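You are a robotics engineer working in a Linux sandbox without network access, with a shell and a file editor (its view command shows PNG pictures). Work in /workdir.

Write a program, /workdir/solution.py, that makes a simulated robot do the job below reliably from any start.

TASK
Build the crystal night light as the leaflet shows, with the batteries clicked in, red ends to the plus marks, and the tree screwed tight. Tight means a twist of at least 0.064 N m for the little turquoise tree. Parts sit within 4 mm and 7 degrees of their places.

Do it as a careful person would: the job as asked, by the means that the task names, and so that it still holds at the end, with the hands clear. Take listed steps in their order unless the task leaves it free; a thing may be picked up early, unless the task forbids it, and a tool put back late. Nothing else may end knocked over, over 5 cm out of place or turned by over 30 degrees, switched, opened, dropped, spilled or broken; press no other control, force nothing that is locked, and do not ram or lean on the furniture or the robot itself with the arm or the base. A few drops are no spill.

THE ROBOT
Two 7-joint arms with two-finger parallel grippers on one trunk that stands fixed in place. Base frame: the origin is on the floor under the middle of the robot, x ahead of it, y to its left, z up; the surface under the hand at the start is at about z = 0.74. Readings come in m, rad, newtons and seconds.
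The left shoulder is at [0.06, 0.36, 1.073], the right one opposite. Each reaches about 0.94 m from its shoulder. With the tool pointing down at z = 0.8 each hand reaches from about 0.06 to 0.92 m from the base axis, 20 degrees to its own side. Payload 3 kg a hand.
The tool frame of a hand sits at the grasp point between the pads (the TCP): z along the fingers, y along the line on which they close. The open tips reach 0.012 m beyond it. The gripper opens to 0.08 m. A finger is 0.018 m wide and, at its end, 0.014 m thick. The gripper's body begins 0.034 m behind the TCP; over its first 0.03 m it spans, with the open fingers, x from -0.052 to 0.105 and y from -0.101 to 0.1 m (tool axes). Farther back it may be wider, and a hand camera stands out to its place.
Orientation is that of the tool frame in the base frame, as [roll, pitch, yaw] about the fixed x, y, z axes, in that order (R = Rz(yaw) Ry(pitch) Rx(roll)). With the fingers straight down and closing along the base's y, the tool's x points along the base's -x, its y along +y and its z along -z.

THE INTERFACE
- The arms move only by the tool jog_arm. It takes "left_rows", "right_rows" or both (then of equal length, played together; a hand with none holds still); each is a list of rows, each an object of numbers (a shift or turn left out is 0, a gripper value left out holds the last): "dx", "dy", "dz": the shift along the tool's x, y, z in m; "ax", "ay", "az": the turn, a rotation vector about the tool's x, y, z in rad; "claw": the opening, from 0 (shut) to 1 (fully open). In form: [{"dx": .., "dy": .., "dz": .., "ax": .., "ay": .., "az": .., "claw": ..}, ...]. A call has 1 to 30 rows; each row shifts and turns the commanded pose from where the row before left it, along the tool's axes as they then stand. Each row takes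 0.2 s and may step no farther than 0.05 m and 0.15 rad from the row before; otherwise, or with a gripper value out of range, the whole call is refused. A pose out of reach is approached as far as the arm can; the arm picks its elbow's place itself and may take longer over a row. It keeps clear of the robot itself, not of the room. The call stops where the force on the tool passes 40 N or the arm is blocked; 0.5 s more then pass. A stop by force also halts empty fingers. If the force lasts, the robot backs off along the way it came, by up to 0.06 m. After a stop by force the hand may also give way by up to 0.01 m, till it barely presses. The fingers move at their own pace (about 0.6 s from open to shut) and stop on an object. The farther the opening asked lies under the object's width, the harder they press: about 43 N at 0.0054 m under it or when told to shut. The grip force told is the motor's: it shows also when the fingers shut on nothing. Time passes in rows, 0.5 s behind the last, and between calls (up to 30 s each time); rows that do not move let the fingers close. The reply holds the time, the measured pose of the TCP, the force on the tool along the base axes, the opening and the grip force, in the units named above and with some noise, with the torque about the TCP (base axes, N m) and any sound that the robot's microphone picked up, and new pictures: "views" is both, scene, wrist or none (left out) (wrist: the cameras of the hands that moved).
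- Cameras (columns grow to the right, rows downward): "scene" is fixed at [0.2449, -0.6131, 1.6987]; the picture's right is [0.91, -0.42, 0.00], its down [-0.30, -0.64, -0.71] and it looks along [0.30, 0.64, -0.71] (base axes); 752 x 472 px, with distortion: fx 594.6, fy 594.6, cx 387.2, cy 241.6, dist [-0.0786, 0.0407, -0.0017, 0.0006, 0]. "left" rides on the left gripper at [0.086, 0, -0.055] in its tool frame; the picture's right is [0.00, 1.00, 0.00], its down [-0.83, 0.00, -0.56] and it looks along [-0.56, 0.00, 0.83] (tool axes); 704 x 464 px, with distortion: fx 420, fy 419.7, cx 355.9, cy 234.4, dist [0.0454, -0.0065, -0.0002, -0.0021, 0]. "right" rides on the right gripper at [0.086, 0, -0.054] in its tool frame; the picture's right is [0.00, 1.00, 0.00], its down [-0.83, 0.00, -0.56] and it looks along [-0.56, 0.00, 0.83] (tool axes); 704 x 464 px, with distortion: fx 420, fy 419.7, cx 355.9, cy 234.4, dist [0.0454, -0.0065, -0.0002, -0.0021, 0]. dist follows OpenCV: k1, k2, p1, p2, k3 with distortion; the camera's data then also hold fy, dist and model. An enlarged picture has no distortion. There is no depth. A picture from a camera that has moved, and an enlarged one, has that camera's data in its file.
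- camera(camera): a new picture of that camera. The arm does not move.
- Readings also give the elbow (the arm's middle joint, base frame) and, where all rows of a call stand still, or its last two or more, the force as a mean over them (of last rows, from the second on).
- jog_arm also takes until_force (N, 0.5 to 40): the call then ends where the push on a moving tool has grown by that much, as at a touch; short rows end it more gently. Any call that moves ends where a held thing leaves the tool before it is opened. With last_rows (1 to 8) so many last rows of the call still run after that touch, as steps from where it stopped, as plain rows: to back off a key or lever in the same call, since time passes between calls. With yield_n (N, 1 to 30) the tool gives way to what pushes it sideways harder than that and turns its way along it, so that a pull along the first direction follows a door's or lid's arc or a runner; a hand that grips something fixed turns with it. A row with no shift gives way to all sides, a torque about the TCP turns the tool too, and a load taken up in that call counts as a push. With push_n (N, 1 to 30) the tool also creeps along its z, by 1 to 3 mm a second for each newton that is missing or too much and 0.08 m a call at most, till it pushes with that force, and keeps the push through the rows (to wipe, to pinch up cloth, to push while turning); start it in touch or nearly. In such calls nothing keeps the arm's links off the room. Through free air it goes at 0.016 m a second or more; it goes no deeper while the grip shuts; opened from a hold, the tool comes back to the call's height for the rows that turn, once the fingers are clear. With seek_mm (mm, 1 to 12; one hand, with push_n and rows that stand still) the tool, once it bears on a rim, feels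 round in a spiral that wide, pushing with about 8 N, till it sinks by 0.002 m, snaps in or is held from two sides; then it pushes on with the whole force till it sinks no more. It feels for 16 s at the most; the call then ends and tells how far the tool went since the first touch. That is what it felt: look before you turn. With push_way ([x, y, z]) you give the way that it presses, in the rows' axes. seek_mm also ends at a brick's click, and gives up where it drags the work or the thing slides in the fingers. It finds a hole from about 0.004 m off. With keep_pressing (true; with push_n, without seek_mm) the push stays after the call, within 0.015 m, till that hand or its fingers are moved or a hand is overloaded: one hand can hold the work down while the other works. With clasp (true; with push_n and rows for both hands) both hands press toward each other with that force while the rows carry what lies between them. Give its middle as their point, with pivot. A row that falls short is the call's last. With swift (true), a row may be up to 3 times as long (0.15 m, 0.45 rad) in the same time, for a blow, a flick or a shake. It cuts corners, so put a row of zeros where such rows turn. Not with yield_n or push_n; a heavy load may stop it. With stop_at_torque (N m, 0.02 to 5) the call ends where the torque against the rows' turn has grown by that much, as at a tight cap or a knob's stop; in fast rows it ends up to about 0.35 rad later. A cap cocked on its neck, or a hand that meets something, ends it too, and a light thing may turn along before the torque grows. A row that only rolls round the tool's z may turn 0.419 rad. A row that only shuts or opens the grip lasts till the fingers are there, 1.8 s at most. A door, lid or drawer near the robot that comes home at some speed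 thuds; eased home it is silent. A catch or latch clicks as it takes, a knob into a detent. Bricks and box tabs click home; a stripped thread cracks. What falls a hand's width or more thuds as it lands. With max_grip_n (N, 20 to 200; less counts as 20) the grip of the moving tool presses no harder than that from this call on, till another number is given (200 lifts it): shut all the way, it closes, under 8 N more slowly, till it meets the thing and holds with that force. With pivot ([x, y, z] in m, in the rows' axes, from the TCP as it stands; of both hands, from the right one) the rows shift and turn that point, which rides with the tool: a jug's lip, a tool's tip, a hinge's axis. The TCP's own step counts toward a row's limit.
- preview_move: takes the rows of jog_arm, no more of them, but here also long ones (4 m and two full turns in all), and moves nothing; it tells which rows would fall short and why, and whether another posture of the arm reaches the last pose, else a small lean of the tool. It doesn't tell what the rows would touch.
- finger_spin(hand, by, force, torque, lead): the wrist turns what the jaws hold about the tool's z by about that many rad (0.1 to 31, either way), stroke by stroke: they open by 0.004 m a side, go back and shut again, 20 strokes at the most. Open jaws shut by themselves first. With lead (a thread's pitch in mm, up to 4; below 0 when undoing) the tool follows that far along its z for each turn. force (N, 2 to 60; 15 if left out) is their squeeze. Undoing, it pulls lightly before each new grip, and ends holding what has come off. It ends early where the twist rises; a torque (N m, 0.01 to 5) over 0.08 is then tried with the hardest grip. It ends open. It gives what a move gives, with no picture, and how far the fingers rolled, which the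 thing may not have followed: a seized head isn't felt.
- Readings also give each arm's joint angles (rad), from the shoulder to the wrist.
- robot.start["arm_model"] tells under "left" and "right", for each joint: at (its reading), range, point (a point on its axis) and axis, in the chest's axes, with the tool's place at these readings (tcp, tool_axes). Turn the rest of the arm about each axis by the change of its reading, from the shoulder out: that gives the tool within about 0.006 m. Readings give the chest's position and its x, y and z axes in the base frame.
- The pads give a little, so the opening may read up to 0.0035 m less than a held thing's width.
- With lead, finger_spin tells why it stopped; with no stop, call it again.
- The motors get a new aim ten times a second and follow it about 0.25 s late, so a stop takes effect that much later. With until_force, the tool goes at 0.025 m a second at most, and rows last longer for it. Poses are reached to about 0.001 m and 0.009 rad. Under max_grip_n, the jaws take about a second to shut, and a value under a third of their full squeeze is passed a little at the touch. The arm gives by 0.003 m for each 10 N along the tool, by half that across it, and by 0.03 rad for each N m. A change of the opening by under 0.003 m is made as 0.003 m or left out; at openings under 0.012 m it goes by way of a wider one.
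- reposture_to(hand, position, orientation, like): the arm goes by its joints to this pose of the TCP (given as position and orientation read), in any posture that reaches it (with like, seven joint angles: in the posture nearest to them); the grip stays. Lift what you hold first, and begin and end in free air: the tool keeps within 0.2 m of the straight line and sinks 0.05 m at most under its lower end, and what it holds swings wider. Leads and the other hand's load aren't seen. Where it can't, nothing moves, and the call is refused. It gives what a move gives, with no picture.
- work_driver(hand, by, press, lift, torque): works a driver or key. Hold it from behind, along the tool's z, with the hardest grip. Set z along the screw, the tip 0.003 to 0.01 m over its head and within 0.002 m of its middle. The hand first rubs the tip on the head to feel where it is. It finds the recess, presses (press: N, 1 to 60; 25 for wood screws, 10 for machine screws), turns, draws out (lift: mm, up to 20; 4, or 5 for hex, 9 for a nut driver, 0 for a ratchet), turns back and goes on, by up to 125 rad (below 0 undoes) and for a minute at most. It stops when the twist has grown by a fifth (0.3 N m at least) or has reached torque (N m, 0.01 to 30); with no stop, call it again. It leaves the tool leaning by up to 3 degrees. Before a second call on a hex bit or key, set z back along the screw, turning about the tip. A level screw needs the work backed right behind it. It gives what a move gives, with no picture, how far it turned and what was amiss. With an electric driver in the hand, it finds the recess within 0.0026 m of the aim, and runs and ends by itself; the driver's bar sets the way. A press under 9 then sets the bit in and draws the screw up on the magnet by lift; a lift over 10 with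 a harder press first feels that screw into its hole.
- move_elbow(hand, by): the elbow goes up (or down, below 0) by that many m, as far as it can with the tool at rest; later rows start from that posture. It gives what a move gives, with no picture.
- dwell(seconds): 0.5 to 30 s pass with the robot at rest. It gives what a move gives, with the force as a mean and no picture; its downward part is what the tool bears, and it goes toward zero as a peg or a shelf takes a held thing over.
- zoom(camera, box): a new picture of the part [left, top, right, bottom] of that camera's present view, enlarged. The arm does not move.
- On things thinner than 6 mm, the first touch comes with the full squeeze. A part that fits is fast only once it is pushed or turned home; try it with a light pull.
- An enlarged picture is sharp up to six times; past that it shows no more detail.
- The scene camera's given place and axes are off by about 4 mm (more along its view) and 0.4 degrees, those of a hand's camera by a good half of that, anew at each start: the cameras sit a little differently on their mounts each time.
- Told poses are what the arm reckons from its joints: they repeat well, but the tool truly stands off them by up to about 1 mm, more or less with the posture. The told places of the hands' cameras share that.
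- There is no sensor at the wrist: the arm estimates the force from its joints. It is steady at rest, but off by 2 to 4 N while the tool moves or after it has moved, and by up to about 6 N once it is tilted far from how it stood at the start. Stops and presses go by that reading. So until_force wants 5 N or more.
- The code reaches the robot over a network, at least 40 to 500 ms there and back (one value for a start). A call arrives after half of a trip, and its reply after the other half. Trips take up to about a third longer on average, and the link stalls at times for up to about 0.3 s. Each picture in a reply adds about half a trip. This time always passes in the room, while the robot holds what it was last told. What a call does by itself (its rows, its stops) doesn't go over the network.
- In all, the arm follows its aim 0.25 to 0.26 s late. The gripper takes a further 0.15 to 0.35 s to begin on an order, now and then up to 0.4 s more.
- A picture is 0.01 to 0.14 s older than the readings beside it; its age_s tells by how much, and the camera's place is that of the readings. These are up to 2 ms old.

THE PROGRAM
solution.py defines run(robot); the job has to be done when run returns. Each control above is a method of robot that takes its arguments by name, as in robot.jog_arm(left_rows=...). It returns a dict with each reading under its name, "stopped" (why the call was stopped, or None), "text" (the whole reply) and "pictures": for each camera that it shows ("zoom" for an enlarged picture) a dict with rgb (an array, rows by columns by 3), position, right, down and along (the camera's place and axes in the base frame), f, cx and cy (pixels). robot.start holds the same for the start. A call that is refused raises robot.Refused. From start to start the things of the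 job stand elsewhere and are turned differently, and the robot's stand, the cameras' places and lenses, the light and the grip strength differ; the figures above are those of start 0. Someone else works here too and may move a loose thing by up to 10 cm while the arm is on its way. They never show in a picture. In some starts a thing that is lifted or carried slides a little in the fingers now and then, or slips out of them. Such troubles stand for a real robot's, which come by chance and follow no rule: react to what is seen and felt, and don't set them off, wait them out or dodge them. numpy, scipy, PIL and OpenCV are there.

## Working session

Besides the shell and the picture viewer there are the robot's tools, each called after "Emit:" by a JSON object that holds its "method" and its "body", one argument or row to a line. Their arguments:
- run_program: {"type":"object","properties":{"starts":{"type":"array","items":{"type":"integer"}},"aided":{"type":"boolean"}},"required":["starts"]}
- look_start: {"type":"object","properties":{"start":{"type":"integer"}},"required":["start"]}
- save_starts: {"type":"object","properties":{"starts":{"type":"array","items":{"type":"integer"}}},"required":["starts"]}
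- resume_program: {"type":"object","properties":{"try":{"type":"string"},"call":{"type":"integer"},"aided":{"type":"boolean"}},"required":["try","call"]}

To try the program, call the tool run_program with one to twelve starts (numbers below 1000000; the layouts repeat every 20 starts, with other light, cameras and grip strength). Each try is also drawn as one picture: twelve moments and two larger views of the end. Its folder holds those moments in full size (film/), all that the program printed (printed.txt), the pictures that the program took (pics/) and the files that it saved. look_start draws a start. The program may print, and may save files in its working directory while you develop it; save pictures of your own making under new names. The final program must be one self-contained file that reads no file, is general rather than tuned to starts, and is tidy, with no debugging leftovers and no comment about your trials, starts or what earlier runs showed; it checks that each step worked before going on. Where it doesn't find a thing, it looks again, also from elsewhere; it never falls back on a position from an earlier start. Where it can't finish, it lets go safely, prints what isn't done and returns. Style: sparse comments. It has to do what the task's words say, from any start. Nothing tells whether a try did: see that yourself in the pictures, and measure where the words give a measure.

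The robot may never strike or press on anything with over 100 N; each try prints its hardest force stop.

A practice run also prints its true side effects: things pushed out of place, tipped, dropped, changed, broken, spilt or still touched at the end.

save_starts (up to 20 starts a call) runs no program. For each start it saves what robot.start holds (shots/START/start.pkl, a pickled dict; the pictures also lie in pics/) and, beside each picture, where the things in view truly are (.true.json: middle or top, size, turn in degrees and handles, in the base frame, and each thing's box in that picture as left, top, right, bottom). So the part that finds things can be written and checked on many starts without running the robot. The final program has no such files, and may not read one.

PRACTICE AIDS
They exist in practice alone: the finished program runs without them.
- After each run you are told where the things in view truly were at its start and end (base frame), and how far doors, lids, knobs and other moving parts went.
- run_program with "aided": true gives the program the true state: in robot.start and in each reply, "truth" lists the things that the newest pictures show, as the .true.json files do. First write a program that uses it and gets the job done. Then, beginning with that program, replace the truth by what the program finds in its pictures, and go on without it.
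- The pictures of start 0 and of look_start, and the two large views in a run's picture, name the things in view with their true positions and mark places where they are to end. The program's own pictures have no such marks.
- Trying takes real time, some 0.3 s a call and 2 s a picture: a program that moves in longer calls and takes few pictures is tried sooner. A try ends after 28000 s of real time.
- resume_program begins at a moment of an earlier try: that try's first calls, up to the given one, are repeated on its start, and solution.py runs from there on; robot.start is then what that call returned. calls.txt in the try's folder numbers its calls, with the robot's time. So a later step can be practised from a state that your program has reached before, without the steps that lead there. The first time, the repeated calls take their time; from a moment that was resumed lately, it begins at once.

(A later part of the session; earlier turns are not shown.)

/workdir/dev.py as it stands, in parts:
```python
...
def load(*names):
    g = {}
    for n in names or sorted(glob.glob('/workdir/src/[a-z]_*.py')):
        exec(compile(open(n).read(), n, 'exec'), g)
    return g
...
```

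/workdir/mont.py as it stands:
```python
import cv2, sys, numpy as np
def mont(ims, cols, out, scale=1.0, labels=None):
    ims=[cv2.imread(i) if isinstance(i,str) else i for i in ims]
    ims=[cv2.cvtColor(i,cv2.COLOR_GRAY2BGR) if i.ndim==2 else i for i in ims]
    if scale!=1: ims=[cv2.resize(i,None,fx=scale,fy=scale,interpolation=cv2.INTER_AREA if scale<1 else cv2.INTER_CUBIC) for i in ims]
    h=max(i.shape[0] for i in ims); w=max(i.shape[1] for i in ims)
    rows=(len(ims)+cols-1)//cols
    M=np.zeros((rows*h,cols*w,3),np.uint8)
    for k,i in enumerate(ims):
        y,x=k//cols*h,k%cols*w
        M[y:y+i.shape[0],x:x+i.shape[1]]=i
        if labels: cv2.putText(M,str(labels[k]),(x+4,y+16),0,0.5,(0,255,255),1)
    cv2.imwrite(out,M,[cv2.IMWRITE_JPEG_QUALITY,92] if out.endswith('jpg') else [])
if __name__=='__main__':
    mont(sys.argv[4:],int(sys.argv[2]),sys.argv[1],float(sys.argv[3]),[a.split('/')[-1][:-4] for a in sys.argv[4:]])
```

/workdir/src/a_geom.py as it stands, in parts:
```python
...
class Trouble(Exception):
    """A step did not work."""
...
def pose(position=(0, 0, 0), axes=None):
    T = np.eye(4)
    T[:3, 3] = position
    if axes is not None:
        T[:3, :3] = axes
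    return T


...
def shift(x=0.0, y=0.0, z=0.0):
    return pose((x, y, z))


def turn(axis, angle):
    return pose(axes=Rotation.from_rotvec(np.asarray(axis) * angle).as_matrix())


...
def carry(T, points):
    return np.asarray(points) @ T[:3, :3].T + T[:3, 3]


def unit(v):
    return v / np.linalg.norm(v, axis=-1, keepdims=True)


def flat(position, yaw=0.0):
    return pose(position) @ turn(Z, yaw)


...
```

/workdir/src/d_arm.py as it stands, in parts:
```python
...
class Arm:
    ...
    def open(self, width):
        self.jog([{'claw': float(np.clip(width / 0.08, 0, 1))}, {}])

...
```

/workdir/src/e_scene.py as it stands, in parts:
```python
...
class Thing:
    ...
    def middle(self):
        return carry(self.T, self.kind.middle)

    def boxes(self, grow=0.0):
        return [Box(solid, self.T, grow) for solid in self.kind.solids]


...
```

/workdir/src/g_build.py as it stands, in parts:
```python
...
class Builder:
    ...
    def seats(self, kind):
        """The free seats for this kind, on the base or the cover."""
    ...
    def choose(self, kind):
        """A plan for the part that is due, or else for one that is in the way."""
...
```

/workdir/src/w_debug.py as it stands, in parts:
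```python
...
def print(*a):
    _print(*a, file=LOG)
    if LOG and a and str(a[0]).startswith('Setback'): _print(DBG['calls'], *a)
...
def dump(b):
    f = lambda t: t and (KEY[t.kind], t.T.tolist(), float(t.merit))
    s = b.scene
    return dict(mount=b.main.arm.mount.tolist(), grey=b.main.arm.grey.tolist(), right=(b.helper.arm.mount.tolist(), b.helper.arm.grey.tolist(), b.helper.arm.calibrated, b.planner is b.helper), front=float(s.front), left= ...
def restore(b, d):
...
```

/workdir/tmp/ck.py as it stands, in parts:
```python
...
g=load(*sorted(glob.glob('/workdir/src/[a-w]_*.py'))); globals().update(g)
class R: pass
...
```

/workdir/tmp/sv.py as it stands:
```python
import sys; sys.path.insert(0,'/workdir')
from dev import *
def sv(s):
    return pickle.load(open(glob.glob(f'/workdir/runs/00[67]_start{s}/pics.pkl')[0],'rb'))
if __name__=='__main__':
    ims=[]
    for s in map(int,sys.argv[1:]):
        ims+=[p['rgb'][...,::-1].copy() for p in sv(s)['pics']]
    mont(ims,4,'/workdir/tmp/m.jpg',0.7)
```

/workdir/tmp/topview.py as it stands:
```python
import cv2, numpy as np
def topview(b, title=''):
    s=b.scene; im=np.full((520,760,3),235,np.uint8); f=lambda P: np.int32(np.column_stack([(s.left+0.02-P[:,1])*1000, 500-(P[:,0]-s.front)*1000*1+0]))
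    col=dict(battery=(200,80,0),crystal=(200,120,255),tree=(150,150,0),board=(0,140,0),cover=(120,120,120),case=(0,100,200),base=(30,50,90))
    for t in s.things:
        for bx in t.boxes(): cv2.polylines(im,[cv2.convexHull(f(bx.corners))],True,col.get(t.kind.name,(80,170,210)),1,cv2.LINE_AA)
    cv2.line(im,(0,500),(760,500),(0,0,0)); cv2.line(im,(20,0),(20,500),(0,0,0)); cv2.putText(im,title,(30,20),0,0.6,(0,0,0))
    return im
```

```bash
cd /workdir && cat src/e_scene.py; sed -n 95,181p src/c_parts.py
```

```text
# ---------------------------------------------------------------- finding things

@dataclass(eq=False)
class Thing:
    kind: Kind
    T: np.ndarray
    merit: float = 1.0

    @property
    def middle(self):
        return carry(self.T, self.kind.middle)

    def boxes(self, grow=0.0):
        return [Box(solid, self.T, grow) for solid in self.kind.solids]


def screens(things):
    """What can hide one thing from a camera: the others, unless they are clear."""
    return [box for thing in things if thing.kind not in (CASE, REST, STAND) for box in thing.boxes()]


def likeness(views, spots, poses, others=(), trust=0, blur=0):
    """For each pose, the share of the spots in sight that have their colour."""
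    poses = np.array(poses)
    hits, seen = np.zeros((2, len(poses)))
    for colour, places in spots:
        points = np.einsum('nij,kj->nki', poses[:, :3, :3], places) + poses[:, None, :3, 3]
        for view in views:
            pixels = view.project(points)
            shown = view.frames(pixels) & pick_pixels(view.clear, pixels)
            for box in others:
                shown &= ~box.hides(points, view.T[:3, 3])
            seen += shown.sum(1)
            hits += (shown * pick_pixels(view.colour(colour, blur), pixels)).sum(1)
    unseen = 0.15 * max(sum(len(places) for _, places in spots), 1)
    return (hits + trust * unseen) / (seen + unseen)


def sightings(views, kind, z, allowed, height, others):
    """Where the kind's first spot can be, if it is at the level z and the thing lies on a top this high."""
    places = []
    for view in views:
        points = view.on_plane(np.argwhere(view.colour(kind.spots[0][0]) & view.clear)[:, ::-1], z)
        points = points[allowed(kind, points, height)]
        places.append(points[view.sees(points, others)])
    cells, counts = np.unique(np.round(np.vstack(places)[:, :2] / (kind.pitch * MM)), axis=0, return_counts=True)
    cells = cells[counts >= 0.3 * np.percentile(np.r_[counts, 1], 90)]
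    return np.column_stack([cells * kind.pitch * MM, np.full(len(cells), z)])


def guesses(views, kind, rest, table, allowed, others):
    """Poses to try for a thing that lies on a level top, and which of them rest on another thing."""
    spot = kind.spots[0][1][0]
    offsets = carry(rest, np.vstack([points for _, points in kind.spots])) - carry(rest, spot)
    step = np.clip(kind.pitch * MM / np.linalg.norm(offsets[:, :2], axis=1).max() / DEG, 2.5, 20)
    poses, raised = [], []
    for height in np.array(kind.heights) * MM:
        lift = height - kind.heights[0] * MM
        places = sightings(views, kind, table + height + carry(rest, spot)[2], allowed, lift, others)
        for yaw in np.arange(*kind.yaws, step):
            poses.append(pinned(spot, places, (turn(Z, yaw * DEG) @ rest)[:3, :3]))
            raised.append(np.full(len(places), lift > 0))
    return np.concatenate(poses), np.concatenate(raised)


def wild_guesses(views, kind, table, allowed, others):
    """Poses that are tilted in any way: random ones that have crept up on the kind's colours."""
    chance, (colour, spots) = np.random.default_rng(0), kind.spots[0]
    size = np.linalg.norm(kind.skin - spots[0], axis=1).max()
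    places = np.vstack([sightings(views, kind, table + z, allowed, max(z - size, 0), others)
                        for z in np.arange(4 * MM, size + 70 * MM, 2 * kind.pitch * MM)])
    if not len(places):
        return np.zeros((0, 4, 4))
    odds = likeness(views, [(colour, spots[:1])], pinned(spots[0], places, np.eye(3)), blur=2) ** 8 + 1e-9
    turns = Rotation.from_euler('ZYZ', chance.random((20000, 3)) * (360, kind.steepest, 360), degrees=True).as_matrix()
    poses = pinned(spots[0], chance.choice(places, len(turns), p=odds / odds.sum()), turns)
    poses = poses[np.argsort(-likeness(views, kind.spots, poses, blur=8))[:300:2]]
    for blur in np.geomspace(10, 1, 14):
        steps = chance.normal(size=(30 * len(poses), 6)) * chance.random((30 * len(poses), 1)) * blur * MM
        steps[::30] = 0
        turns = Rotation.from_rotvec(steps[:, 3:] * 2 / size).as_matrix()
        trials = np.repeat(poses, 30, 0) @ pinned(kind.middle, kind.middle + steps[:, :3], turns)
        best = likeness(views, kind.spots, trials, blur=blur).reshape(-1, 30).argmax(1)
        poses = trials[30 * np.arange(len(poses)) + best]
    return poses


def merit(views, kind, T, others, trust=0):
    return likeness(views, kind.spots, [T], others, trust)[0] * agreement(views, kind.shapes, T, 1.5 * MM, others, trust)


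def refine(views, kind, T, raised, others, finest=(2, 1.5)):
    reach, raised = max(kind.pitch, 4), raised and (kind is not TREE or 0.1 < lean_of(T) < 3)
    play = leeway(reach, 5, 6, 8) if raised else leeway(reach, 0, 0, 8)
    T = fit(views, kind.shapes, T, pose(carry(T, kind.middle)), play, (reach, reach / 2, *finest), others)
    return along(T[:3, 3], T[:3, 2]) if kind.is_round else T


def best_twin(views, kind, T, raised, others, finest=(2, 1.5)):
    """The pose refined, and turned the way round that the views bear out."""
    poses = [refine(views, kind, twin, raised, others, finest) for twin in kind.lookalikes(T)]
    if len(poses) == 1:
        return poses[0]
    shares = [agreement(views, kind.shapes, T, finest[-1] * MM, others) for T in poses]
    shares[0] += 0.1 * bool(kind.marks)
    if kind.marks: log('twins', kind.name, np.array(shares), likeness(views, kind.marks, poses, others))
    return poses[np.argmax(shares + likeness(views, kind.marks, poses, others))]


def wrong_way_round(view, thing, others=()):
    shares = likeness([view], thing.kind.marks, thing.kind.lookalikes(thing.T), others)
    if thing.kind.marks: log('marks', thing.kind.name, shares)
    return shares.max() > shares[0] + 0.25


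def locate(views, kind, table, allowed, others):
    """Whatever looks like this kind and lies level."""
    found = []
    size = np.ptp(kind.skin, axis=0).min()
    for rest in kind.rests:
        poses, raised = guesses(views, kind, rest, table, allowed, others)
        scores = likeness(views, kind.spots, poses) - 0.04 * raised
        middles = poses[:, :3, :3] @ kind.middle + poses[:, :3, 3]
        for _ in range(2 * kind.count + 1):
            if scores.max(initial=0) < 0.4:
                break
            best = np.argmax(scores)
            scores[np.linalg.norm(middles - middles[best], axis=1) < max(size, 25 * MM)] = 0
            T = best_twin(views, kind, poses[best], raised[best], others)
            found.append(Thing(kind, T, merit(views, kind, T, others) - 0.04 * raised[best]))
    return found


def locate_fallen(views, kind, table, allowed, others):
    """Whatever looks like this kind and leans in any way."""
    poses = wild_guesses(views, kind, table, allowed, others)
    poses = poses[(likeness(views, kind.spots, poses) > 0.4) & (poses[:, 2, 2] > np.cos(kind.steepest * DEG))]
    shares = [merit(views, kind, T, others) for T in poses]
    found = []
    for T in poses[np.argsort(shares)[::-1][:12]]:
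        T = refine(views, kind, refine(views, kind, T, True, others, (4, 2)), True, others)
        T = best_twin(views, kind, T, True, others)
        found.append(Thing(kind, T, merit(views, kind, T, others) - 0.1))
    return found


def find_border(views, table, lines):
    """Of these parallel lines on the table's level, the first along which the colour changes."""
    lines = lines + table * Z
    steps = []
    for view in views:
        pixels = view.project(lines)
        colours = np.where((view.frames(pixels) & pick_pixels(view.clear, pixels))[..., None],
                           pick_pixels(view.rgb, pixels), np.nan)
        steps.append(np.abs(colours[4:] - colours[:-4]).max(-1))
    rows = [row[np.isfinite(row)] for row in np.hstack(steps)]
    strength = np.array([np.percentile(row, 33) if len(row) > 12 else 0 for row in rows])
    if strength.max() < 6:
        return None
    first = np.argmax(strength > max(5, 0.4 * strength.max()))
    return lines[2 + first + np.argmax(strength[first:first + 5]), 0]


class Scene:
    """The table and what is on it."""

    def __init__(self):
        self.table = 0.74
        self.front, self.left = 0.2, 0.5
        self.fixed = []
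        self.loose = []
        self.carrier = None
        self.fitted = []

    @property
    def things(self):
        return self.fixed + self.loose + ([self.carrier] if self.carrier else []) + self.fitted

    def of(self, kind):
        return [thing for thing in self.loose if thing.kind is kind]

    def lamp(self):
        """The room that the cover and the crystals will take up."""
        base = next(thing for thing in [self.carrier] + self.fitted if thing.kind is BASE)
        return Thing(LAMP, base.T)

    def screens(self, without=None):
        return screens([thing for thing in self.things if thing is not without])

    def obstacles(self, without=None):
        wall = Box(grid((-500, 1500), (10, 300), (0, 2000)), shift(y=self.left))
        return [wall] + [box for thing in self.things if thing is not without for box in thing.boxes()]

    def clearance(self, points, room, boxes):
        """For each set of points, the least spare room from the table and the boxes."""
        spare = (points[..., 2] - self.table - room).min(-1)
        by_axis = np.ascontiguousarray(points.swapaxes(1, 2))
        low, high = by_axis.min(2), by_axis.max(2)
        for box in boxes:
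            gaps = np.maximum(box.corners.min(0) - high, low - box.corners.max(0)).max(1)
            near = np.flatnonzero(gaps - np.max(room) < np.minimum(spare, 0.03))
            spare[near] = np.minimum(spare[near], (box.gap(points[near]) - room).min(-1))
        return spare

    def allowed(self, kind, points, height=0):
        """Whether these points are over the kind's part of the table, with something to rest on at that height."""
        x, y = points[:, 0] - self.front, self.left - points[:, 1]
        inside = (x > -0.01) & (x < 0.6) & (y > -0.01) & (y < (1.1 if kind in (LEAFLET, STAND) else 0.82))
        if height:
            below = points * (1, 1, 0) + (self.table + height) * Z
            tops = [box for thing in self.things for box in thing.boxes()
                    if thing.kind not in (LEAFLET, CASE) and box.corners[:, 2].max() > self.table + height - 7 * MM]
            inside &= np.any([box.gap(below) < 15 * MM for box in tops], 0)
        return inside

    def brink(self, x):
        """How far these places reach into the strip from which a thing may roll off the table."""
        return np.maximum(self.front + 0.22 - np.asarray(x), 0)

    def propped(self, thing):
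        """Whether the thing may rest on another one."""
        if all(abs(lean_of(thing.T) - lean_of(rest)) > 3 * DEG for rest in thing.kind.rests):
            return True
        points = carry(thing.T, thing.kind.skin)
        return any(box.gap(points * (1, 1, 0) + (self.table + MM) * Z).min() < MM
                   for other in self.things if other is not thing and other.kind not in (LEAFLET, BATTERY, CRYSTAL, TREE)
                   and other.kind is not thing.kind for box in other.boxes())

    def find_borders(self, views):
        front = find_border(views, self.table, grid(range(520, 100, -1), range(-100, 450, 10), [0]).reshape(420, -1, 3))
        left = find_border(views, self.table,
                           grid(range(300, 800, 10), range(400, 800), [0]).reshape(50, -1, 3).swapaxes(0, 1))
        if front is None or left is None:
            raise Trouble("the table's edges are not seen")
        self.front, self.left = front[0], left[1]

    def sift(self, candidates, count, least):
        """The best of these that take no other thing's place."""
        found = []
        for thing in sorted(candidates, key=lambda thing: -thing.merit):
            core = thing.middle + 0.6 * (carry(thing.T, thing.kind.skin) - thing.middle)
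            rivals = [box for other in self.things + found if other.kind is thing.kind for box in other.boxes()]
            if thing.merit > least and self.allowed(thing.kind, thing.middle[None])[0] and \
                    all(box.gap(core).min() >= 0 for box in rivals):
                found.append(thing)
        return found[:count]

    def search(self, views, kind, count, least=0.25):
        """Up to so many things of this kind."""
        clues = (views, kind, self.table, self.allowed, self.screens())
        found = self.sift(locate(*clues), count, least) if count else []
        if kind.holds and sum(thing.merit > 0.5 for thing in found) < count:
            found = self.sift(found + locate_fallen(*clues), count, least)
            log('fallen', kind.name, *[f'{t.merit:.2f} {np.round(t.middle / MM)} L{lean_of(t.T) / DEG:.0f}' for t in found])
        return found

    def move_carrier(self, T):
        change = T @ inv(self.carrier.T)
        for thing in [self.carrier] + self.fitted:
            thing.T = rigid(change @ thing.T)

    def gone(self, views, thing):
        """Whether the views show that the thing is no longer in its place."""
        others = self.screens(thing)
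        T = refine(views, thing.kind, thing.T, False, others)
        DBG.setdefault('gone', []).append(f'{thing.kind.name[:3]} {merit(views, thing.kind, T, others, trust=1):.2f}/{apart(T, thing.T) / MM:.0f}')
        return apart(T, thing.T) > 6 * MM or merit(views, thing.kind, T, others, trust=1) < 0.22

    def missing(self, kind, load=None):
        return kind.count - sum(thing.kind.name == kind.name for thing in self.things + [load] if thing)

    def update(self, views, load=None):
        """Finds the loose things anew. What is not seen again stays an obstacle, without merit."""
        earlier, self.loose = self.loose, []
        for kind, least in ((LEAFLET, 0.3), (STAND, 0.55)):
            self.fixed += self.search(views, kind, self.missing(kind, load), least)
        if self.carrier:
            kind, others = self.carrier.kind, self.screens(self.carrier)
            T = refine(views, kind, self.carrier.T, False, others)
            if merit(views, kind, T, others, trust=1) < 0.35:
                rivals = locate(views, kind, self.table, self.allowed, screens(self.fixed))
                T = max(rivals + [Thing(kind, T, merit(views, kind, T, others))], key=lambda thing: thing.merit).T
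            self.move_carrier(T)
        else:
            self.carrier = next(iter(self.search(views, BASE, 1, 0.2)), None)
        self.fitted = [thing for thing in self.fitted if thing.kind is not CRYSTAL or not self.gone(views, thing)]
        for kind in (BLOCK, REST, COVER, CASE, BOARD, TREE, BATTERY, CRYSTAL):
            missing = self.missing(kind, load)
            found = self.search(views, kind, missing)
            lost = [Thing(kind, thing.T, 0) for thing in earlier if thing.kind is kind
                    and all(apart(thing.T, other.T) > 12 * MM for other in found)]
            self.loose += (found + lost)[:missing]
    shapes += [Shape(ring(5.2, 1.9, x, y), 'gold') for x, y in PINS]
    shapes += [Shape(slab(3.45, 3.45, 1.9, 3.2, x, y), 'gold', True) for x, y in SOCKETS]
    spots = [('green', np.vstack([rim(41.5, 36.5, 2, 2), grid((-20, 20), (-36, 36), [2]), grid([-39], [18], [2])])),
             ('black', slab(7, 4, 12, 12)), ('brass', np.vstack([ring(3.8, 2, x, y, 2) for x, y in PINS]))]
    holds = [Hold((0, 0, 7), [Y], 17, 3.8, 0), Hold((0, 0, 7), [X], 25.4, 3.8, 0.2)]
    marks = [('brass', ring(4.1, 1.9, 39, -18, 10)), ('green', ring(3.5, 1.9, -39, 18, 10))]
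    return Kind('board', shapes, [slab(45, 40, 0, 1.8), slab(12.7, 8.5, 0, 11.8)], spots, 5,
                heights=(0, 16, 35), yaws=(0, 180), twins=(0, 180), marks=marks, holds=holds)


def make_cover():
    shapes = [Shape(slab(53.9, 53.9, 37.1, COVER_TOP), 'white'), Shape(rod(11.9, COVER_TOP, BOSS_TOP), 'brass', True),
              Shape(rod(3, BOSS_TOP, 70.5, n=8), None, True)]
    shapes += [Shape(ring(8.5, COVER_TOP, x, y), 'dark') for x, y in SOCKETS]
    spots = [('brass', ring(7.5, BOSS_TOP, n=6)), ('white', rim(49, 49, COVER_TOP))]
    solids = [slab(54, 54, 0, COVER_TOP - 0.2), slab(10, 10, 0, BOSS_TOP - 0.2), slab(2.5, 2.5, 0, 70.5)]
    return Kind('cover', shapes, solids, spots, 4, heights=(0, PLINTH),
                holds=[Hold((0, 0, 55.5), ALL_ROUND, 23.8, 5.3, 0)], squeeze=70)


def make_crystal():
    shapes = [Shape(np.vstack([rod(8, 0.3, 27, n=6), ring(0.5, 37.2, n=6)]), 'pink', True)]
    spots = [('pink', np.vstack([grid([0], [0], (17, 33)), rod(5, 3, 25, n=4)]))]
    lines = unit(ring(1, 0, n=12)[:6])
    holds = [Hold((0, 0, 19.5), lines[1::2], 13.9, 7, 0), Hold((0, 0, 19.5), lines[::2], 16, 6, 1.5),
             Hold((0, 0, 23), lines[1::2], 13.9, 4, 3), Hold((0, 0, 5), [X], 16, 6, 4), Hold((0, 0, 27), [X], 16, 6, 5)]
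    holds += [Hold((x, 0, 18.7), [Z], 37.4, 6, 4 + abs(x) / 4) for x in (0, -4, 4)]
    lying = shift(z=6.93 * MM) @ turn(X, np.pi / 2)
    return Kind('crystal', shapes, [slab(7.5, 7, 0, 37.5)], spots, 3, 4, (np.eye(4), lying), (0, 17, 63), (0, 360),
                130, (0, 20, 40), flips=(shift(z=31 * MM) @ turn(Y, np.pi),), holds=holds)


def make_tree():
    crown = np.vstack([ring(24.5 * np.cos(a), 56.3 + 12 * np.sin(a), n=20) for a in np.linspace(-1.4, 1.4, 7)])
    shapes = [Shape(rod(12.7, 0.4, 11.6), 'brass', True), Shape(crown, 'teal', True),
              Shape(rod(3.5, 12, 46, n=8), None, True)]
    spots = [('teal', np.vstack([ring(0, 56, n=1), ring(17, 56, n=8)])), ('brass', ring(9, 6, n=8))]
    solids = [slab(11.5, 11.5, 0, 12), slab(4, 4, 0, 50), slab(22, 22, 45, 68)]
    lying = shift(z=12.3 * MM) @ turn(Y, 75.3 * DEG)
    upended = shift(z=68.3 * MM) @ turn(Y, np.pi)
    holds = [Hold((0, 0, 56.3), ALL_ROUND, 50, 14, 0), Hold((0, 0, 6), ALL_ROUND, 25.4, 12, 0),
             Hold((-8, 0, 56.3), [Z], 25, 3, 6)]
    return Kind('tree', shapes, solids, spots, 4, 1, (np.eye(4), lying, upended), (0, 17, 67, 82), (0, 360),
                180, holds=holds, squeeze=28, is_round=True)


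def make_case():
    shapes = [Shape(rod(11.6, 150.5, 163.5), 'brass', True)]
    for a in (-56.6, 56.6):
        for z in (0, 141.2):
            shapes += [Shape(slab(55, 1.6, z, z + 3.3, 0, a), 'copper', True),
                       Shape(slab(1.6, 55, z, z + 3.3, a, 0), 'copper', True)]
        shapes += [Shape(slab(1.65, 1.65, 0, 144.5, a, b), 'copper', True) for b in (-56.7, 56.7)]
    spots = [('brass', ring(6, 163.5, n=6)), ('copper', np.vstack([rim(56.6, 56.6, 143), rim(56.6, 56.6, 72, 1)]))]
    return Kind('case', shapes, [slab(58.3, 58.3, 0, 144.5), slab(11, 11, 0, 164)], spots, 2.5, heights=(0, PLINTH),
                steepest=100, holds=[Hold((0, 0, 157), ALL_ROUND, 23.2, 10, 0)], squeeze=70)


def make_wood(name, half_x, half_y, height, ribs, yaws):
    spots = [('wood', rim(half_x - 4, half_y - 4, height)), ('grey', rim(half_x + 13, half_y + 13, 0, 2))]
    return Kind(name, [Shape(slab(half_x, half_y, 0, height), 'wood')], [slab(half_x, half_y, 0, height + ribs)],
                spots, 6, yaws=yaws)


def make_stand():
    shelves = [slab(26, 97, 14, 23, x) for x in (-78, 0, 78)]
    bare = np.vstack([grid((0, -19, 19), (0, -70, 70), [23]), grid((0, -19, 19), (-93, 93), [23])])
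    spots = [('pale', np.vstack([bare + x * MM * X for x in (0, -78, 78)]))]
    return Kind('stand', [Shape(s, 'brass') for s in shelves], [slab(105, 97, 0, 23), slab(4, 97, 0, 64, 147)],
                spots, 6, yaws=(0, 1))


def make_leaflet():
    """A folded card. Its frame leans back with the front, from the middle of the lower edge."""
    leaning = turn(Y, 20 * DEG)
    margin = np.vstack([grid([0], (200, 130, 60, -60, -130, -200), [9]), grid([0], (-202, 202), (50, 100))])
    beside = np.vstack([grid([-10], np.linspace(-200, 200, 6), [0]), grid([-3], (-222, 222), [0])])
    return Kind('leaflet', [Shape(grid([0], (-210, 210), (2, 282)), 'light')], [grid((0, 100), (-211, 211), (-5, 284))],
                [('white', margin), ('grey', carry(inv(leaning), beside))], 12, 2, (leaning,), yaws=(-24, 25))


BASE, BATTERY, BOARD, COVER = make_base(), make_battery(), make_board(), make_cover()
CRYSTAL, TREE, CASE = make_crystal(), make_tree(), make_case()
LEAFLET, STAND = make_leaflet(), make_stand()
BLOCK, REST = make_wood('block', 42, 42, 17, 0, (0, 90)), make_wood('rest', 55, 20, 12, 4, (0, 180))
SET_COVER = replace(COVER, heights=(PLINTH,))
LAMP = Kind('lamp', [], [slab(54, 54, 0, PLINTH + COVER_TOP), slab(41, 41, 0, 97)], [], 0)
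```

```bash
cd /workdir && grep -n -E "== sweep|fallen|inspect case|Setback" runs/045_start87/log.txt | sed -n 1,70p | cut -c1-170 | tail -45; python mont.py tmp/m.png 2 0.8 runs/045_start87/film/09_1463s.png runs/045_start87/film/11_2146s.png
```

```text
423:[314] fallen crystal 0.61 [584. 295. 759.] L0 0.57 [483. 276. 759.] L0 0.56 [507.  15. 759.] L0 0.43 [469.  17. 759.] L0
663:Setback: the crystal is not where it was
941:[648] inspect case False [0.56 0.84] [-0.63  0.42  0.    0.    0.   -0.8 ]
944:[650] inspect case False [0.6  0.78] [ 0.14 -0.14  0.    0.    0.   -0.03]
954:Setback: the arm was stopped: stopped (left hand): the held thing left the tool; the commanded pose is now the measured one
963:[666] fallen case 0.44 [479. 376. 810.] L83
991:[670] == sweep case -3.3 [478.79 376.31 810.18] [-28.    36.49   0.  ]
998:[676] inspect case True [0.81 0.89] [ 4.17 -2.59 -1.8  -0.16  0.3  -0.02]
1017:[694] fallen case 0.43 [459. 406. 800.] L90
1028:[698] == sweep case -2.3 [459.23 406.49 799.68] [-39.84  23.     0.  ]
1035:[704] inspect case True [0.8  0.83] [ 4.47 -2.5  -1.    0.04  0.05 -0.4 ]
1054:[722] fallen case 0.42 [425. 428. 799.] L90
1065:[726] == sweep case -4.4 [425.22 427.74 799.21] [-42.5  17.6   0. ]
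1072:[732] inspect case True [0.8  0.85] [ 4.87 -1.86 -0.82  0.42 -0.18 -0.35]
1091:[750] fallen case 0.53 [393. 445. 799.] L90
1102:[754] == sweep case -5.3 [392.74 444.63 799.23] [-44.43  11.91   0.  ]
1108:[759] inspect case True [0.79 0.85] [ 4.07 -2.13 -0.8   0.01  0.39 -0.39]
1127:[777] fallen case 0.56 [359. 456. 800.] L91
1138:[781] == sweep case -5.6 [359.43 455.57 799.95] [-41.64   5.48   0.  ]
1144:[786] inspect case True [0.8  0.85] [ 4.37 -1.33 -1.51 -0.36  0.61 -0.02]
1163:[804] fallen case 0.59 [331. 461. 800.] L90
1174:[808] == sweep case -5.4 [331.35 461.48 800.21] [-18.   0.   0.]
1180:[813] inspect case True [0.8  0.84] [ 4.42 -1.06 -2.04 -0.3   0.59 -0.04]
1198:[830] fallen case 0.49 [325. 462. 800.] L90
1209:Setback: the hands cannot get at the case
1218:[842] fallen case 0.32 [325. 462. 801.] L91
1246:Setback: the hands cannot get at the case
1255:[854] fallen case 0.59 [325. 463. 800.] L90
1283:Setback: the hands cannot get at the case
1292:[866] fallen case 0.31 [325. 464. 798.] L92
1320:Setback: the hands cannot get at the case
1329:[878] fallen case 0.39 [325. 463. 801.] L91
1357:Setback: the hands cannot get at the case
1366:[890] fallen case 0.50 [325. 462. 800.] L90
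1394:Setback: the hands cannot get at the case
1403:[902] fallen case 0.36 [325. 462. 801.] L90
1431:Setback: the hands cannot get at the case
1440:[914] fallen case 0.35 [325. 462. 800.] L90
1468:Setback: the hands cannot get at the case
1477:[926] fallen case 0.55 [325. 463. 800.] L91
1505:Setback: the hands cannot get at the case
1514:[938] fallen case 0.33 [325. 462. 801.] L90
1542:Setback: the hands cannot get at the case
1551:[950] fallen case 0.32 [326. 462. 802.] L91
1579:Setback: the hands cannot get at the case
```

View /workdir/tmp/m.png

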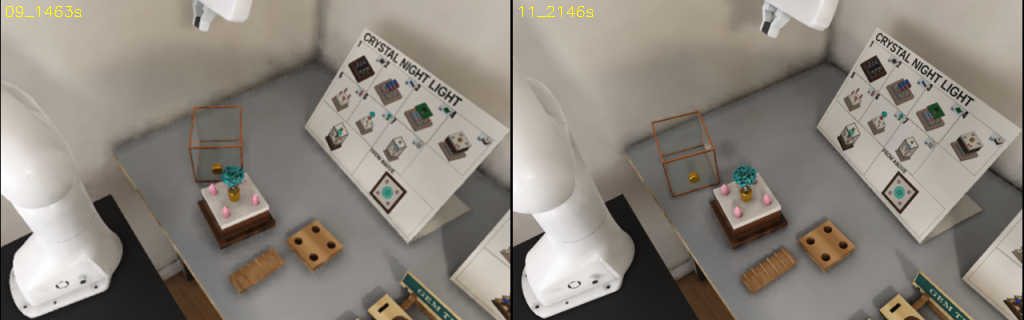

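```bash
cd /workdir && cat tmp/t11.py; cat tmp/ck.py; cat tmp/x_re.py; cat mk.py; cat sub.py
```

```text
"""t11.py kind n: drop a part against something, see whether a plan exists"""
from ck import *
import builtins
g['log']=lambda *a:None
D=[pickle.load(open(f'/workdir/tmp/scene{n}.pkl','rb')) for n in range(20)]
from topview import topview
name=sys.argv[1]; kind=KINDS[name]; bad=0
def advance(b,kind,rng):
    s=b.scene
    while b.due() is not kind or (kind.count>1 and len(s.of(kind))>1 and rng.random()<0.6):
        k=b.due(); t=s.of(k)[0]; s.loose.remove(t); t=Thing(k,b.seats(k)[0])
        if k is COVER: t,s.carrier=s.carrier,Thing(SET_COVER,t.T)
        s.fitted.append(t)
for k in eval(sys.argv[2]):
    n=k%20; rng=np.random.default_rng(k)
    r=R(); r.start=sv(n)['start']; r.Refused=KeyError; b=Builder(r); restore(b,D[n]); s=b.scene
    advance(b,kind,rng)
    t=s.of(kind)[0]; others=s.of(kind)[1:]
    for o in others: s.loose.remove(o)
    home=t.middle.copy()
    bx=[x for o in s.things if o is not t for x in o.boxes()]
    rest=kind.rests[min(1,len(kind.rests)-1)]
    for _ in range(5000):
        c=home+rng.random()*(s.carrier.middle-home)+rng.normal(0,0.05,3); c[2]=s.table
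        T=flat(c,rng.random()*6.28)@rest; P=carry(T,kind.skin); gap=min(x.gap(P).min() for x in bx)
        if -0.0005<gap<0.003 and P[:,0].min()>s.front: break
    t.T=along(T[:3,3],T[:3,2]) if kind.is_round else T
    t0=time.time()
    try:
        out=''
        for _ in range(5):
            p=b.choose(kind)
            if not isinstance(p,Sweep): break
            out+=f'S{p.cost:.0f}/{np.linalg.norm(p.stroke)/MM:.0f}{p.planner.arm.hand[0]} '; t.T=pose(p.stroke-0.003*unit(p.stroke))@t.T
        else: raise Trouble()
        out+=f'{p.thing.kind.name[:3]}{p.cost:.0f}'
    except Trouble as e:
        out+='FAIL'; bad+=1; cv2.imwrite(f'drop_{name}_{k}.png',topview(b,f'{k}')); pickle.dump(dump(b),open(f'drop_{name}_{k}.pkl','wb'))
    builtins.print(k,out,f'{time.time()-t0:.0f}s',end=' | ',flush=True)
builtins.print('\nbad',bad)
import sys; sys.path.insert(0,'/workdir'); sys.path.insert(0,'/workdir/tmp')
from sv import *
import os
g=load(*sorted(glob.glob('/workdir/src/[a-w]_*.py'))); globals().update(g)
class R: pass
def state(run,call=None):
    f=glob.glob(f'/workdir/runs/{run}*/ck.pkl')[0]; ck=pickle.load(open(f,'rb'))
    r=R(); r.start=sv(int(f.split('start')[1].split('/')[0])%20)['start']; b=Builder(r); restore(b,ck[call or max(ck)]); return b
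def pic(run,n):
    f=glob.glob(f'/workdir/runs/{run}*/pics/{n:03d}_left.png')[0]; d=json.load(open(f[:-3]+'json')); d['rgb']=cv2.imread(f)[...,::-1]; return d
def calls(run):
    """my call number -> picture number, for wrist looks"""
    d=glob.glob(f'/workdir/runs/{run}*/')[0]
    mine=[int(l.split()[0]) for l in open(d+'log.txt') if re.match(r'  \d+ t=.*views=wrist',l)]
    pics=sorted(int(os.path.basename(f)[:3]) for f in glob.glob(d+'pics/*_left.png'))
    return dict(zip(mine[::-1],pics[::-1]))
def view(run,call,b,over=False):
    d=glob.glob(f'/workdir/runs/{run}*/')[0]
    line=[l for l in open(d+'log.txt') if l.startswith(f'  {call} t=')][0]
    p=pic(run,calls(run)[call]); C=pose(p['position'],Rotation.from_matrix(np.column_stack([p['right'],p['down'],p['along']])).as_matrix())
    T=C@inv(CAMERA); T[:3,3]=np.array(re.search(r'p=\[(.*?)\]',line)[1].split(),float)*MM
    w=float(re.search(r' w=([\d.]+)',line)[1])*MM
    v=View(p,T,b.arm.mount,[Box(s,T,2*MM) for s in finger_solids(w)]); v.balance(b.arm.grey)
    if over:
        s=b.scene; px=v.project(grid(range(50,400,8),range(-600,-30,8),[0])+(s.front,s.left,s.table)); px=px[v.frames(px)&pick_pixels(v.clear,px)]
        v.balance(np.median(pick_pixels(v.rgb,px),0))
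    return v

def run(robot):
    b = begin(robot)
    try:
        b.load = None
        b.survey(); report(b)
        b.build()
        b.wind_up()
        log('END due', b.due() and b.due().name); report(b, [k.name for k in STEPS] + ['base'])
    except Exception:
        print(traceback.format_exc()); _print(traceback.format_exc()[-500:])
    finish(b)
"""mk.py tail.py [run call]: builds solution.py (dev), optionally with the state before the call after `call` of that run."""
import sys, glob, pickle
s = ''.join(open(f).read() for f in sorted(glob.glob('/workdir/src/[a-w]_*.py')))
if len(sys.argv) > 2:
    d = glob.glob(f'/workdir/runs/{sys.argv[2]}*/ck.pkl'); assert len(d) == 1, d
    s = s.replace('RESUME = None', 'RESUME = ' + repr((int(sys.argv[3]), pickle.load(open(d[0], 'rb'))[int(sys.argv[3])])))
s += open(sys.argv[1]).read()
compile(s, 'solution.py', 'exec'); open('/workdir/solution.py', 'w').write(s)
def sub(f,a,b,n=1):
    f='/workdir/src/'+{'a':'a_geom','b':'b_vision','c':'c_parts','d':'d_arm','e':'e_scene','f':'f_plan','g':'g_build','w':'w_debug'}[f]+'.py'
    s=open(f).read(); assert a in s,(f,a); open(f,'w').write(s.replace(a,b,n))
```

```bash
cd /workdir && sed -n 1,200p tmp/dry.py | head -120
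```

```text
"""dry.py parity trials [layouts]: virtual builds. k=0 as found; k>0 one random displacement; k>=10 random layout"""
import sys; sys.path.insert(0,'/workdir/tmp')
from ck import *
_print=g["_print"]; g["log"]=lambda *a: a[0]=="overhang" and setattr(b,"out",b.out+f" OVER{a[1]*1000:.0f}")
class Dry(Builder):
    def put(self,q): self.arm.q=q; self.arm.T=self.arm.chain.tools(q[None])[0]
    def travel(self,q):
        self.aim=q
        try: self.planner.route(q,self.load)
        except Stuck: pickle.dump((dump(self),self.arm.q,q,self.arm.width),open(f"way_{n}_{k}.pkl","wb")); raise
        self.put(q)
    def overview(self,st):
        s=self.scene; c=np.array([s.front,s.left,s.table]); a,y,h,p=st[0]
        if not self.visit([camera_over(*c+(a+d,-y,h),p-150*min(d,0)) for d in (0,0.04,-0.04,-0.08,-0.12)]): self.out+=' novisit'
    def glance(self): self.overview([(0.19,0.34,0.5,6)])
    def calibrate(self,v):
        base=self.scene.carrier; n=0
        for distance, yaw, lean in ((0.17, 0, -22), (0.15, 70, 0), (0.15, -70, 0), (0.24, 0, 20)):
            n+=self.visit([pose(base.middle) @ turn(Z, yaw * k * DEG) @ turn(Y, lean * k * DEG) @ DOWN @ pose(-CAMERA[:3, 3] - (distance + d) * CAMERA[:3, 2]) for d in (0, 0.06) for k in (1, 0.7, 0.4)])
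        self.arm.calibrated=True; self.out+=f' cal{n}'
    def check_crystals(self): self.close_view(0.26,0,30)
    def close_view(self,distance,yaw,lean):
        if not self.visit([pose(self.scene.carrier.middle) @ turn(Z, yaw * k * DEG) @ turn(Y, lean * k * DEG) @ DOWN @ pose(-CAMERA[:3, 3] - (distance + d) * CAMERA[:3, 2]) for d in (0, 0.06) for k in (1, 0.7, 0.4)]): self.out+=' noclose'
    def sweep(self,plan):
        self.use(plan.planner); self.travel(plan.posture); plan.thing.T=pose(plan.stroke)@plan.thing.T; self.out+=' sweep'
    def survey(self,e=0): self.glance()
    def back_off(self): pass
    def take(self,plan):
        thing=plan.thing; self.use(plan.planner); self.travel(plan.posture); self.n+=1
        if self.n==self.when:
            s=self.scene
            if rng.random()<0.3: thing=s.carrier
            for _ in range(300):
                a=rng.random()*6.28; d=0.04+0.06*rng.random(); T=shift(d*np.cos(a),d*np.sin(a))@pose(thing.middle)@turn(Z,rng.normal(0,0.3))@pose(-thing.middle)@thing.T
                if free(s,thing,T) and not s.propped(thing) or thing is s.carrier and free(s,thing,T):
                    if thing is s.carrier: s.move_carrier(T)
                    else: thing.T=T
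                    self.out+=f' [{thing.kind.name[:3]} moved {(thing.middle[:2]*1000).round()}]'; self.use(self.main); self.glance(); return self.take(self.choose(self.due()))
            thing=plan.thing
        self.out+=f' {thing.kind.name[:3]}{plan.cost:.0f}'+'R'*(self.planner is self.helper)
        self.arm.width=self.load_width=plan.width; self.load=Thing(thing.kind,inv(plan.grasp)); self.grip=self.load.T; self.scene.loose.remove(thing)
        self.put(self.arm.chain.solve(raised(thing.T@plan.grasp,0.04)[None],self.arm.q[None],True)[0][0])
    def set_down(self,goal):
        self.scene.loose.append(Thing(self.load.kind,goal)); self.load=None; self.out+='*'
    def install(self,seat):
        t=Thing(self.load.kind,seat); T=backed(seat@inv(self.load.T),HOVER); self.load=None; s=self.scene
        self.put(self.arm.chain.solve(T[None],self.arm.q[None],True)[0][0])
        if t.kind is COVER: t,s.carrier=s.carrier,Thing(SET_COVER,seat)
        s.fitted.append(t)
def free(s,thing,T):
    P=carry(T,thing.kind.skin)
    bx=[b for t in s.things if t is not thing and not (thing is s.carrier and t in s.fitted) for b in t.boxes()]
    return P[:,0].min()>s.front+0.005 and P[:,1].max()<s.left-0.01 and min(b.gap(P).min() for b in bx)>0.003
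D=[pickle.load(open(f'/workdir/tmp/scene{n}.pkl','rb')) for n in range(20)]
def shuffle(s):
    dx=rng.choice([0.22,0.22,0.27,0.32,0.37])-s.front; dy=rng.choice([0.535,0.585,0.635])-s.left
    for t in s.things: t.T=shift(dx,dy)@t.T
    s.front+=dx; s.left+=dy
    todo=sorted([t for t in s.loose if t.kind.holds],key=lambda t:-len(t.kind.skin)); s.loose=[t for t in s.loose if not t.kind.holds]
    for t in [s.carrier]+todo:
        for _ in range(500):
            d=D[rng.integers(20)]; c=[x for x in d['loose']+[d['carrier']] if KINDS[x[0]] is t.kind]; T=np.array(c[rng.integers(len(c))][1])
            if t.kind is BATTERY: T=along((T[0,3],T[1,3],0.74716),X)
            T=shift(s.front-d['front']+rng.normal(0,0.015),s.left-d['left']+rng.normal(0,0.015))@T
            m=pose(carry(T,t.kind.middle)); T=m@turn(Z,rng.random()*6.28)@inv(m)@T
            if free(s,t,T): break
        t.T=T
        if t is not s.carrier: s.loose.append(t)
g['HELP']=float(os.environ.get('HELP',g['HELP']))
g['report']=lambda *a:None; g['MOST_SETBACKS']=2; g['MOST_MOVES']=22
for n in (map(int,sys.argv[3:]) if sys.argv[3:] else range(int(sys.argv[1]),20,2)):
  for k in eval(sys.argv[2]):
    rng=np.random.default_rng(100*n+k)
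    r=R(); r.start=sv(n)['start']; r.Refused=KeyError; b=Dry(r); restore(b,D[n])
    a=b.helper.arm; a.q=a.parked; a.T=a.chain.tools(a.q[None])[0]
    if k>=10: shuffle(b.scene)
    b.n=0; b.out=''; b.when=rng.integers(1,13) if k%10 else -1; t=time.time()
    g['print']=lambda *a: setattr(b,'out',b.out+' <'+' '.join(map(str,a[1:]))+'>')
    b.build()
    _print(n,k,'FAIL' if b.due() else 'ok',f'{time.time()-t:.0f}s',b.out,flush=True)
    if b.due():
        from topview import topview
        cv2.imwrite(f'/workdir/tmp/fail_{n}_{k}.png',topview(b,f'{n} {k} {b.due().name} front {b.scene.front:.2f}')); pickle.dump(dump(b),open(f'/workdir/tmp/fail_{n}_{k}.pkl','wb'))
```

```bash
cd /workdir && cp -r src tmp/src_bak3 && cat > tmp/t18.py <<'EOF'
"""t18.py "range": a case lying on its side between its place and the lamp; does the planning loop get it?"""
from ck import *
import builtins
g['log']=lambda *a:None
D=[pickle.load(open(f'/workdir/tmp/scene{n}.pkl','rb')) for n in range(20)]
from topview import topview
kind=CASE; bad=0
def advance(b,kind,rng):
    s=b.scene
    while b.due() is not kind:
        k=b.due(); t=s.of(k)[0]; s.loose.remove(t); t=Thing(k,b.seats(k)[0])
        if k is COVER: t,s.carrier=s.carrier,Thing(SET_COVER,t.T)
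        s.fitted.append(t)
for k in eval(sys.argv[1]):
    n=k%20; rng=np.random.default_rng(k)
    r=R(); r.start=sv(n)['start']; r.Refused=KeyError; b=Builder(r); restore(b,D[n]); s=b.scene
    advance(b,kind,rng)
    t=s.of(kind)[0]; home=t.middle.copy()
    bx=[x for o in s.things if o is not t for x in o.boxes()]
    rest=shift(z=0.0583)@turn(Y,np.pi/2)@pose(-kind.middle)
    for _ in range(5000):
        c=home+rng.random()*(s.carrier.middle-home)+rng.normal(0,0.06,3); c[2]=s.table
        T=flat(c,rng.random()*6.28)@rest; P=carry(T,kind.skin); gap=min(x.gap(P).min() for x in bx)
        if gap>-0.0005 and P[:,0].min()>s.front and P[:,1].max()<s.left: break
    t.T=T
    t0=time.time()
    try:
        out=''
        for _ in range(9):
            p=b.choose(kind)
            if not isinstance(p,Sweep):
                if p.thing is t: break
                out+=f'mv-{p.thing.kind.name} '; raise Trouble()
            out+=f'S{p.planner.arm.hand[0]} '; t.T=pose(p.stroke-0.003*unit(p.stroke))@t.T
        else: raise Trouble()
        out+=f'{p.cost:.0f}{p.planner.arm.hand[0]}'
    except Trouble as e:
        out+='FAIL'; bad+=1; t.T=T; cv2.imwrite(f'drop_case_{k}.png',topview(b,f'{k}')); pickle.dump(dump(b),open(f'drop_case_{k}.pkl','wb'))
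    builtins.print(k,out,f'{time.time()-t0:.0f}s',end=' | ',flush=True)
builtins.print('\nbad',bad)
EOF
cd tmp && (OMP_NUM_THREADS=1 timeout 560 python t18.py "range(0,40,2)" > o0.txt 2>&1 & OMP_NUM_THREADS=1 timeout 560 python t18.py "range(1,40,2)" > o1.txt 2>&1; wait); cat o0.txt o1.txt
```

```text
0 FAIL 4s | 2 Sl FAIL 7s | 4 5l 1s | 6 Sl Sl Sl Sl Sl Sl Sl Sl FAIL 12s | 8 5l 1s | 10 FAIL 4s | 12 Sl Sl FAIL 5s | 14 6l 0s | 16 6l 0s | 18 5l 1s | 20 FAIL 3s | 22 Sl Sl Sl Sl Sl Sl Sl Sl FAIL 19s | 24 Sl Sl Sl FAIL 6s | 26 Sl 7l 6s | 28 FAIL 11s | 30 5l 1s | 32 6l 1s | 34 Sl Sl FAIL 8s | 36 5l 1s | 38 4l 1s | 
bad 10
1 5l 1s | 3 Sl FAIL 5s | 5 5l 0s | 7 Sl Sl Sl Sl FAIL 10s | 9 Sl FAIL 12s | 11 Sl Sl Sl Sl Sl Sl Sl Sl FAIL 18s | 13 6l 0s | 15 FAIL 4s | 17 5l 1s | 19 Sl Sl Sl FAIL 8s | 21 Sl Sl FAIL 13s | 23 Sl Sl 6l 12s | 25 Sl Sl Sl FAIL 9s | 27 Sl 6l 8s | 29 FAIL 3s | 31 Sl Sl Sl FAIL 8s | 33 FAIL 14s | 35 FAIL 4s | 37 Sl Sl Sl Sl FAIL 15s | 39 6l 0s | 
bad 13
```

```bash
cd /workdir/tmp && python ../mont.py m.png 5 0.5 $(for k in 0 2 6 10 12 20 22 24 28 34 3 7 9 11 15 19 21 25 29 31; do echo drop_case_$k.png; done); cat topview.py
```

```text
import cv2, numpy as np
def topview(b, title=''):
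    s=b.scene; im=np.full((520,760,3),235,np.uint8); f=lambda P: np.int32(np.column_stack([(s.left+0.02-P[:,1])*1000, 500-(P[:,0]-s.front)*1000*1+0]))
    col=dict(battery=(200,80,0),crystal=(200,120,255),tree=(150,150,0),board=(0,140,0),cover=(120,120,120),case=(0,100,200),base=(30,50,90))
    for t in s.things:
        for bx in t.boxes(): cv2.polylines(im,[cv2.convexHull(f(bx.corners))],True,col.get(t.kind.name,(80,170,210)),1,cv2.LINE_AA)
    cv2.line(im,(0,500),(760,500),(0,0,0)); cv2.line(im,(20,0),(20,500),(0,0,0)); cv2.putText(im,title,(30,20),0,0.6,(0,0,0))
    return im
```

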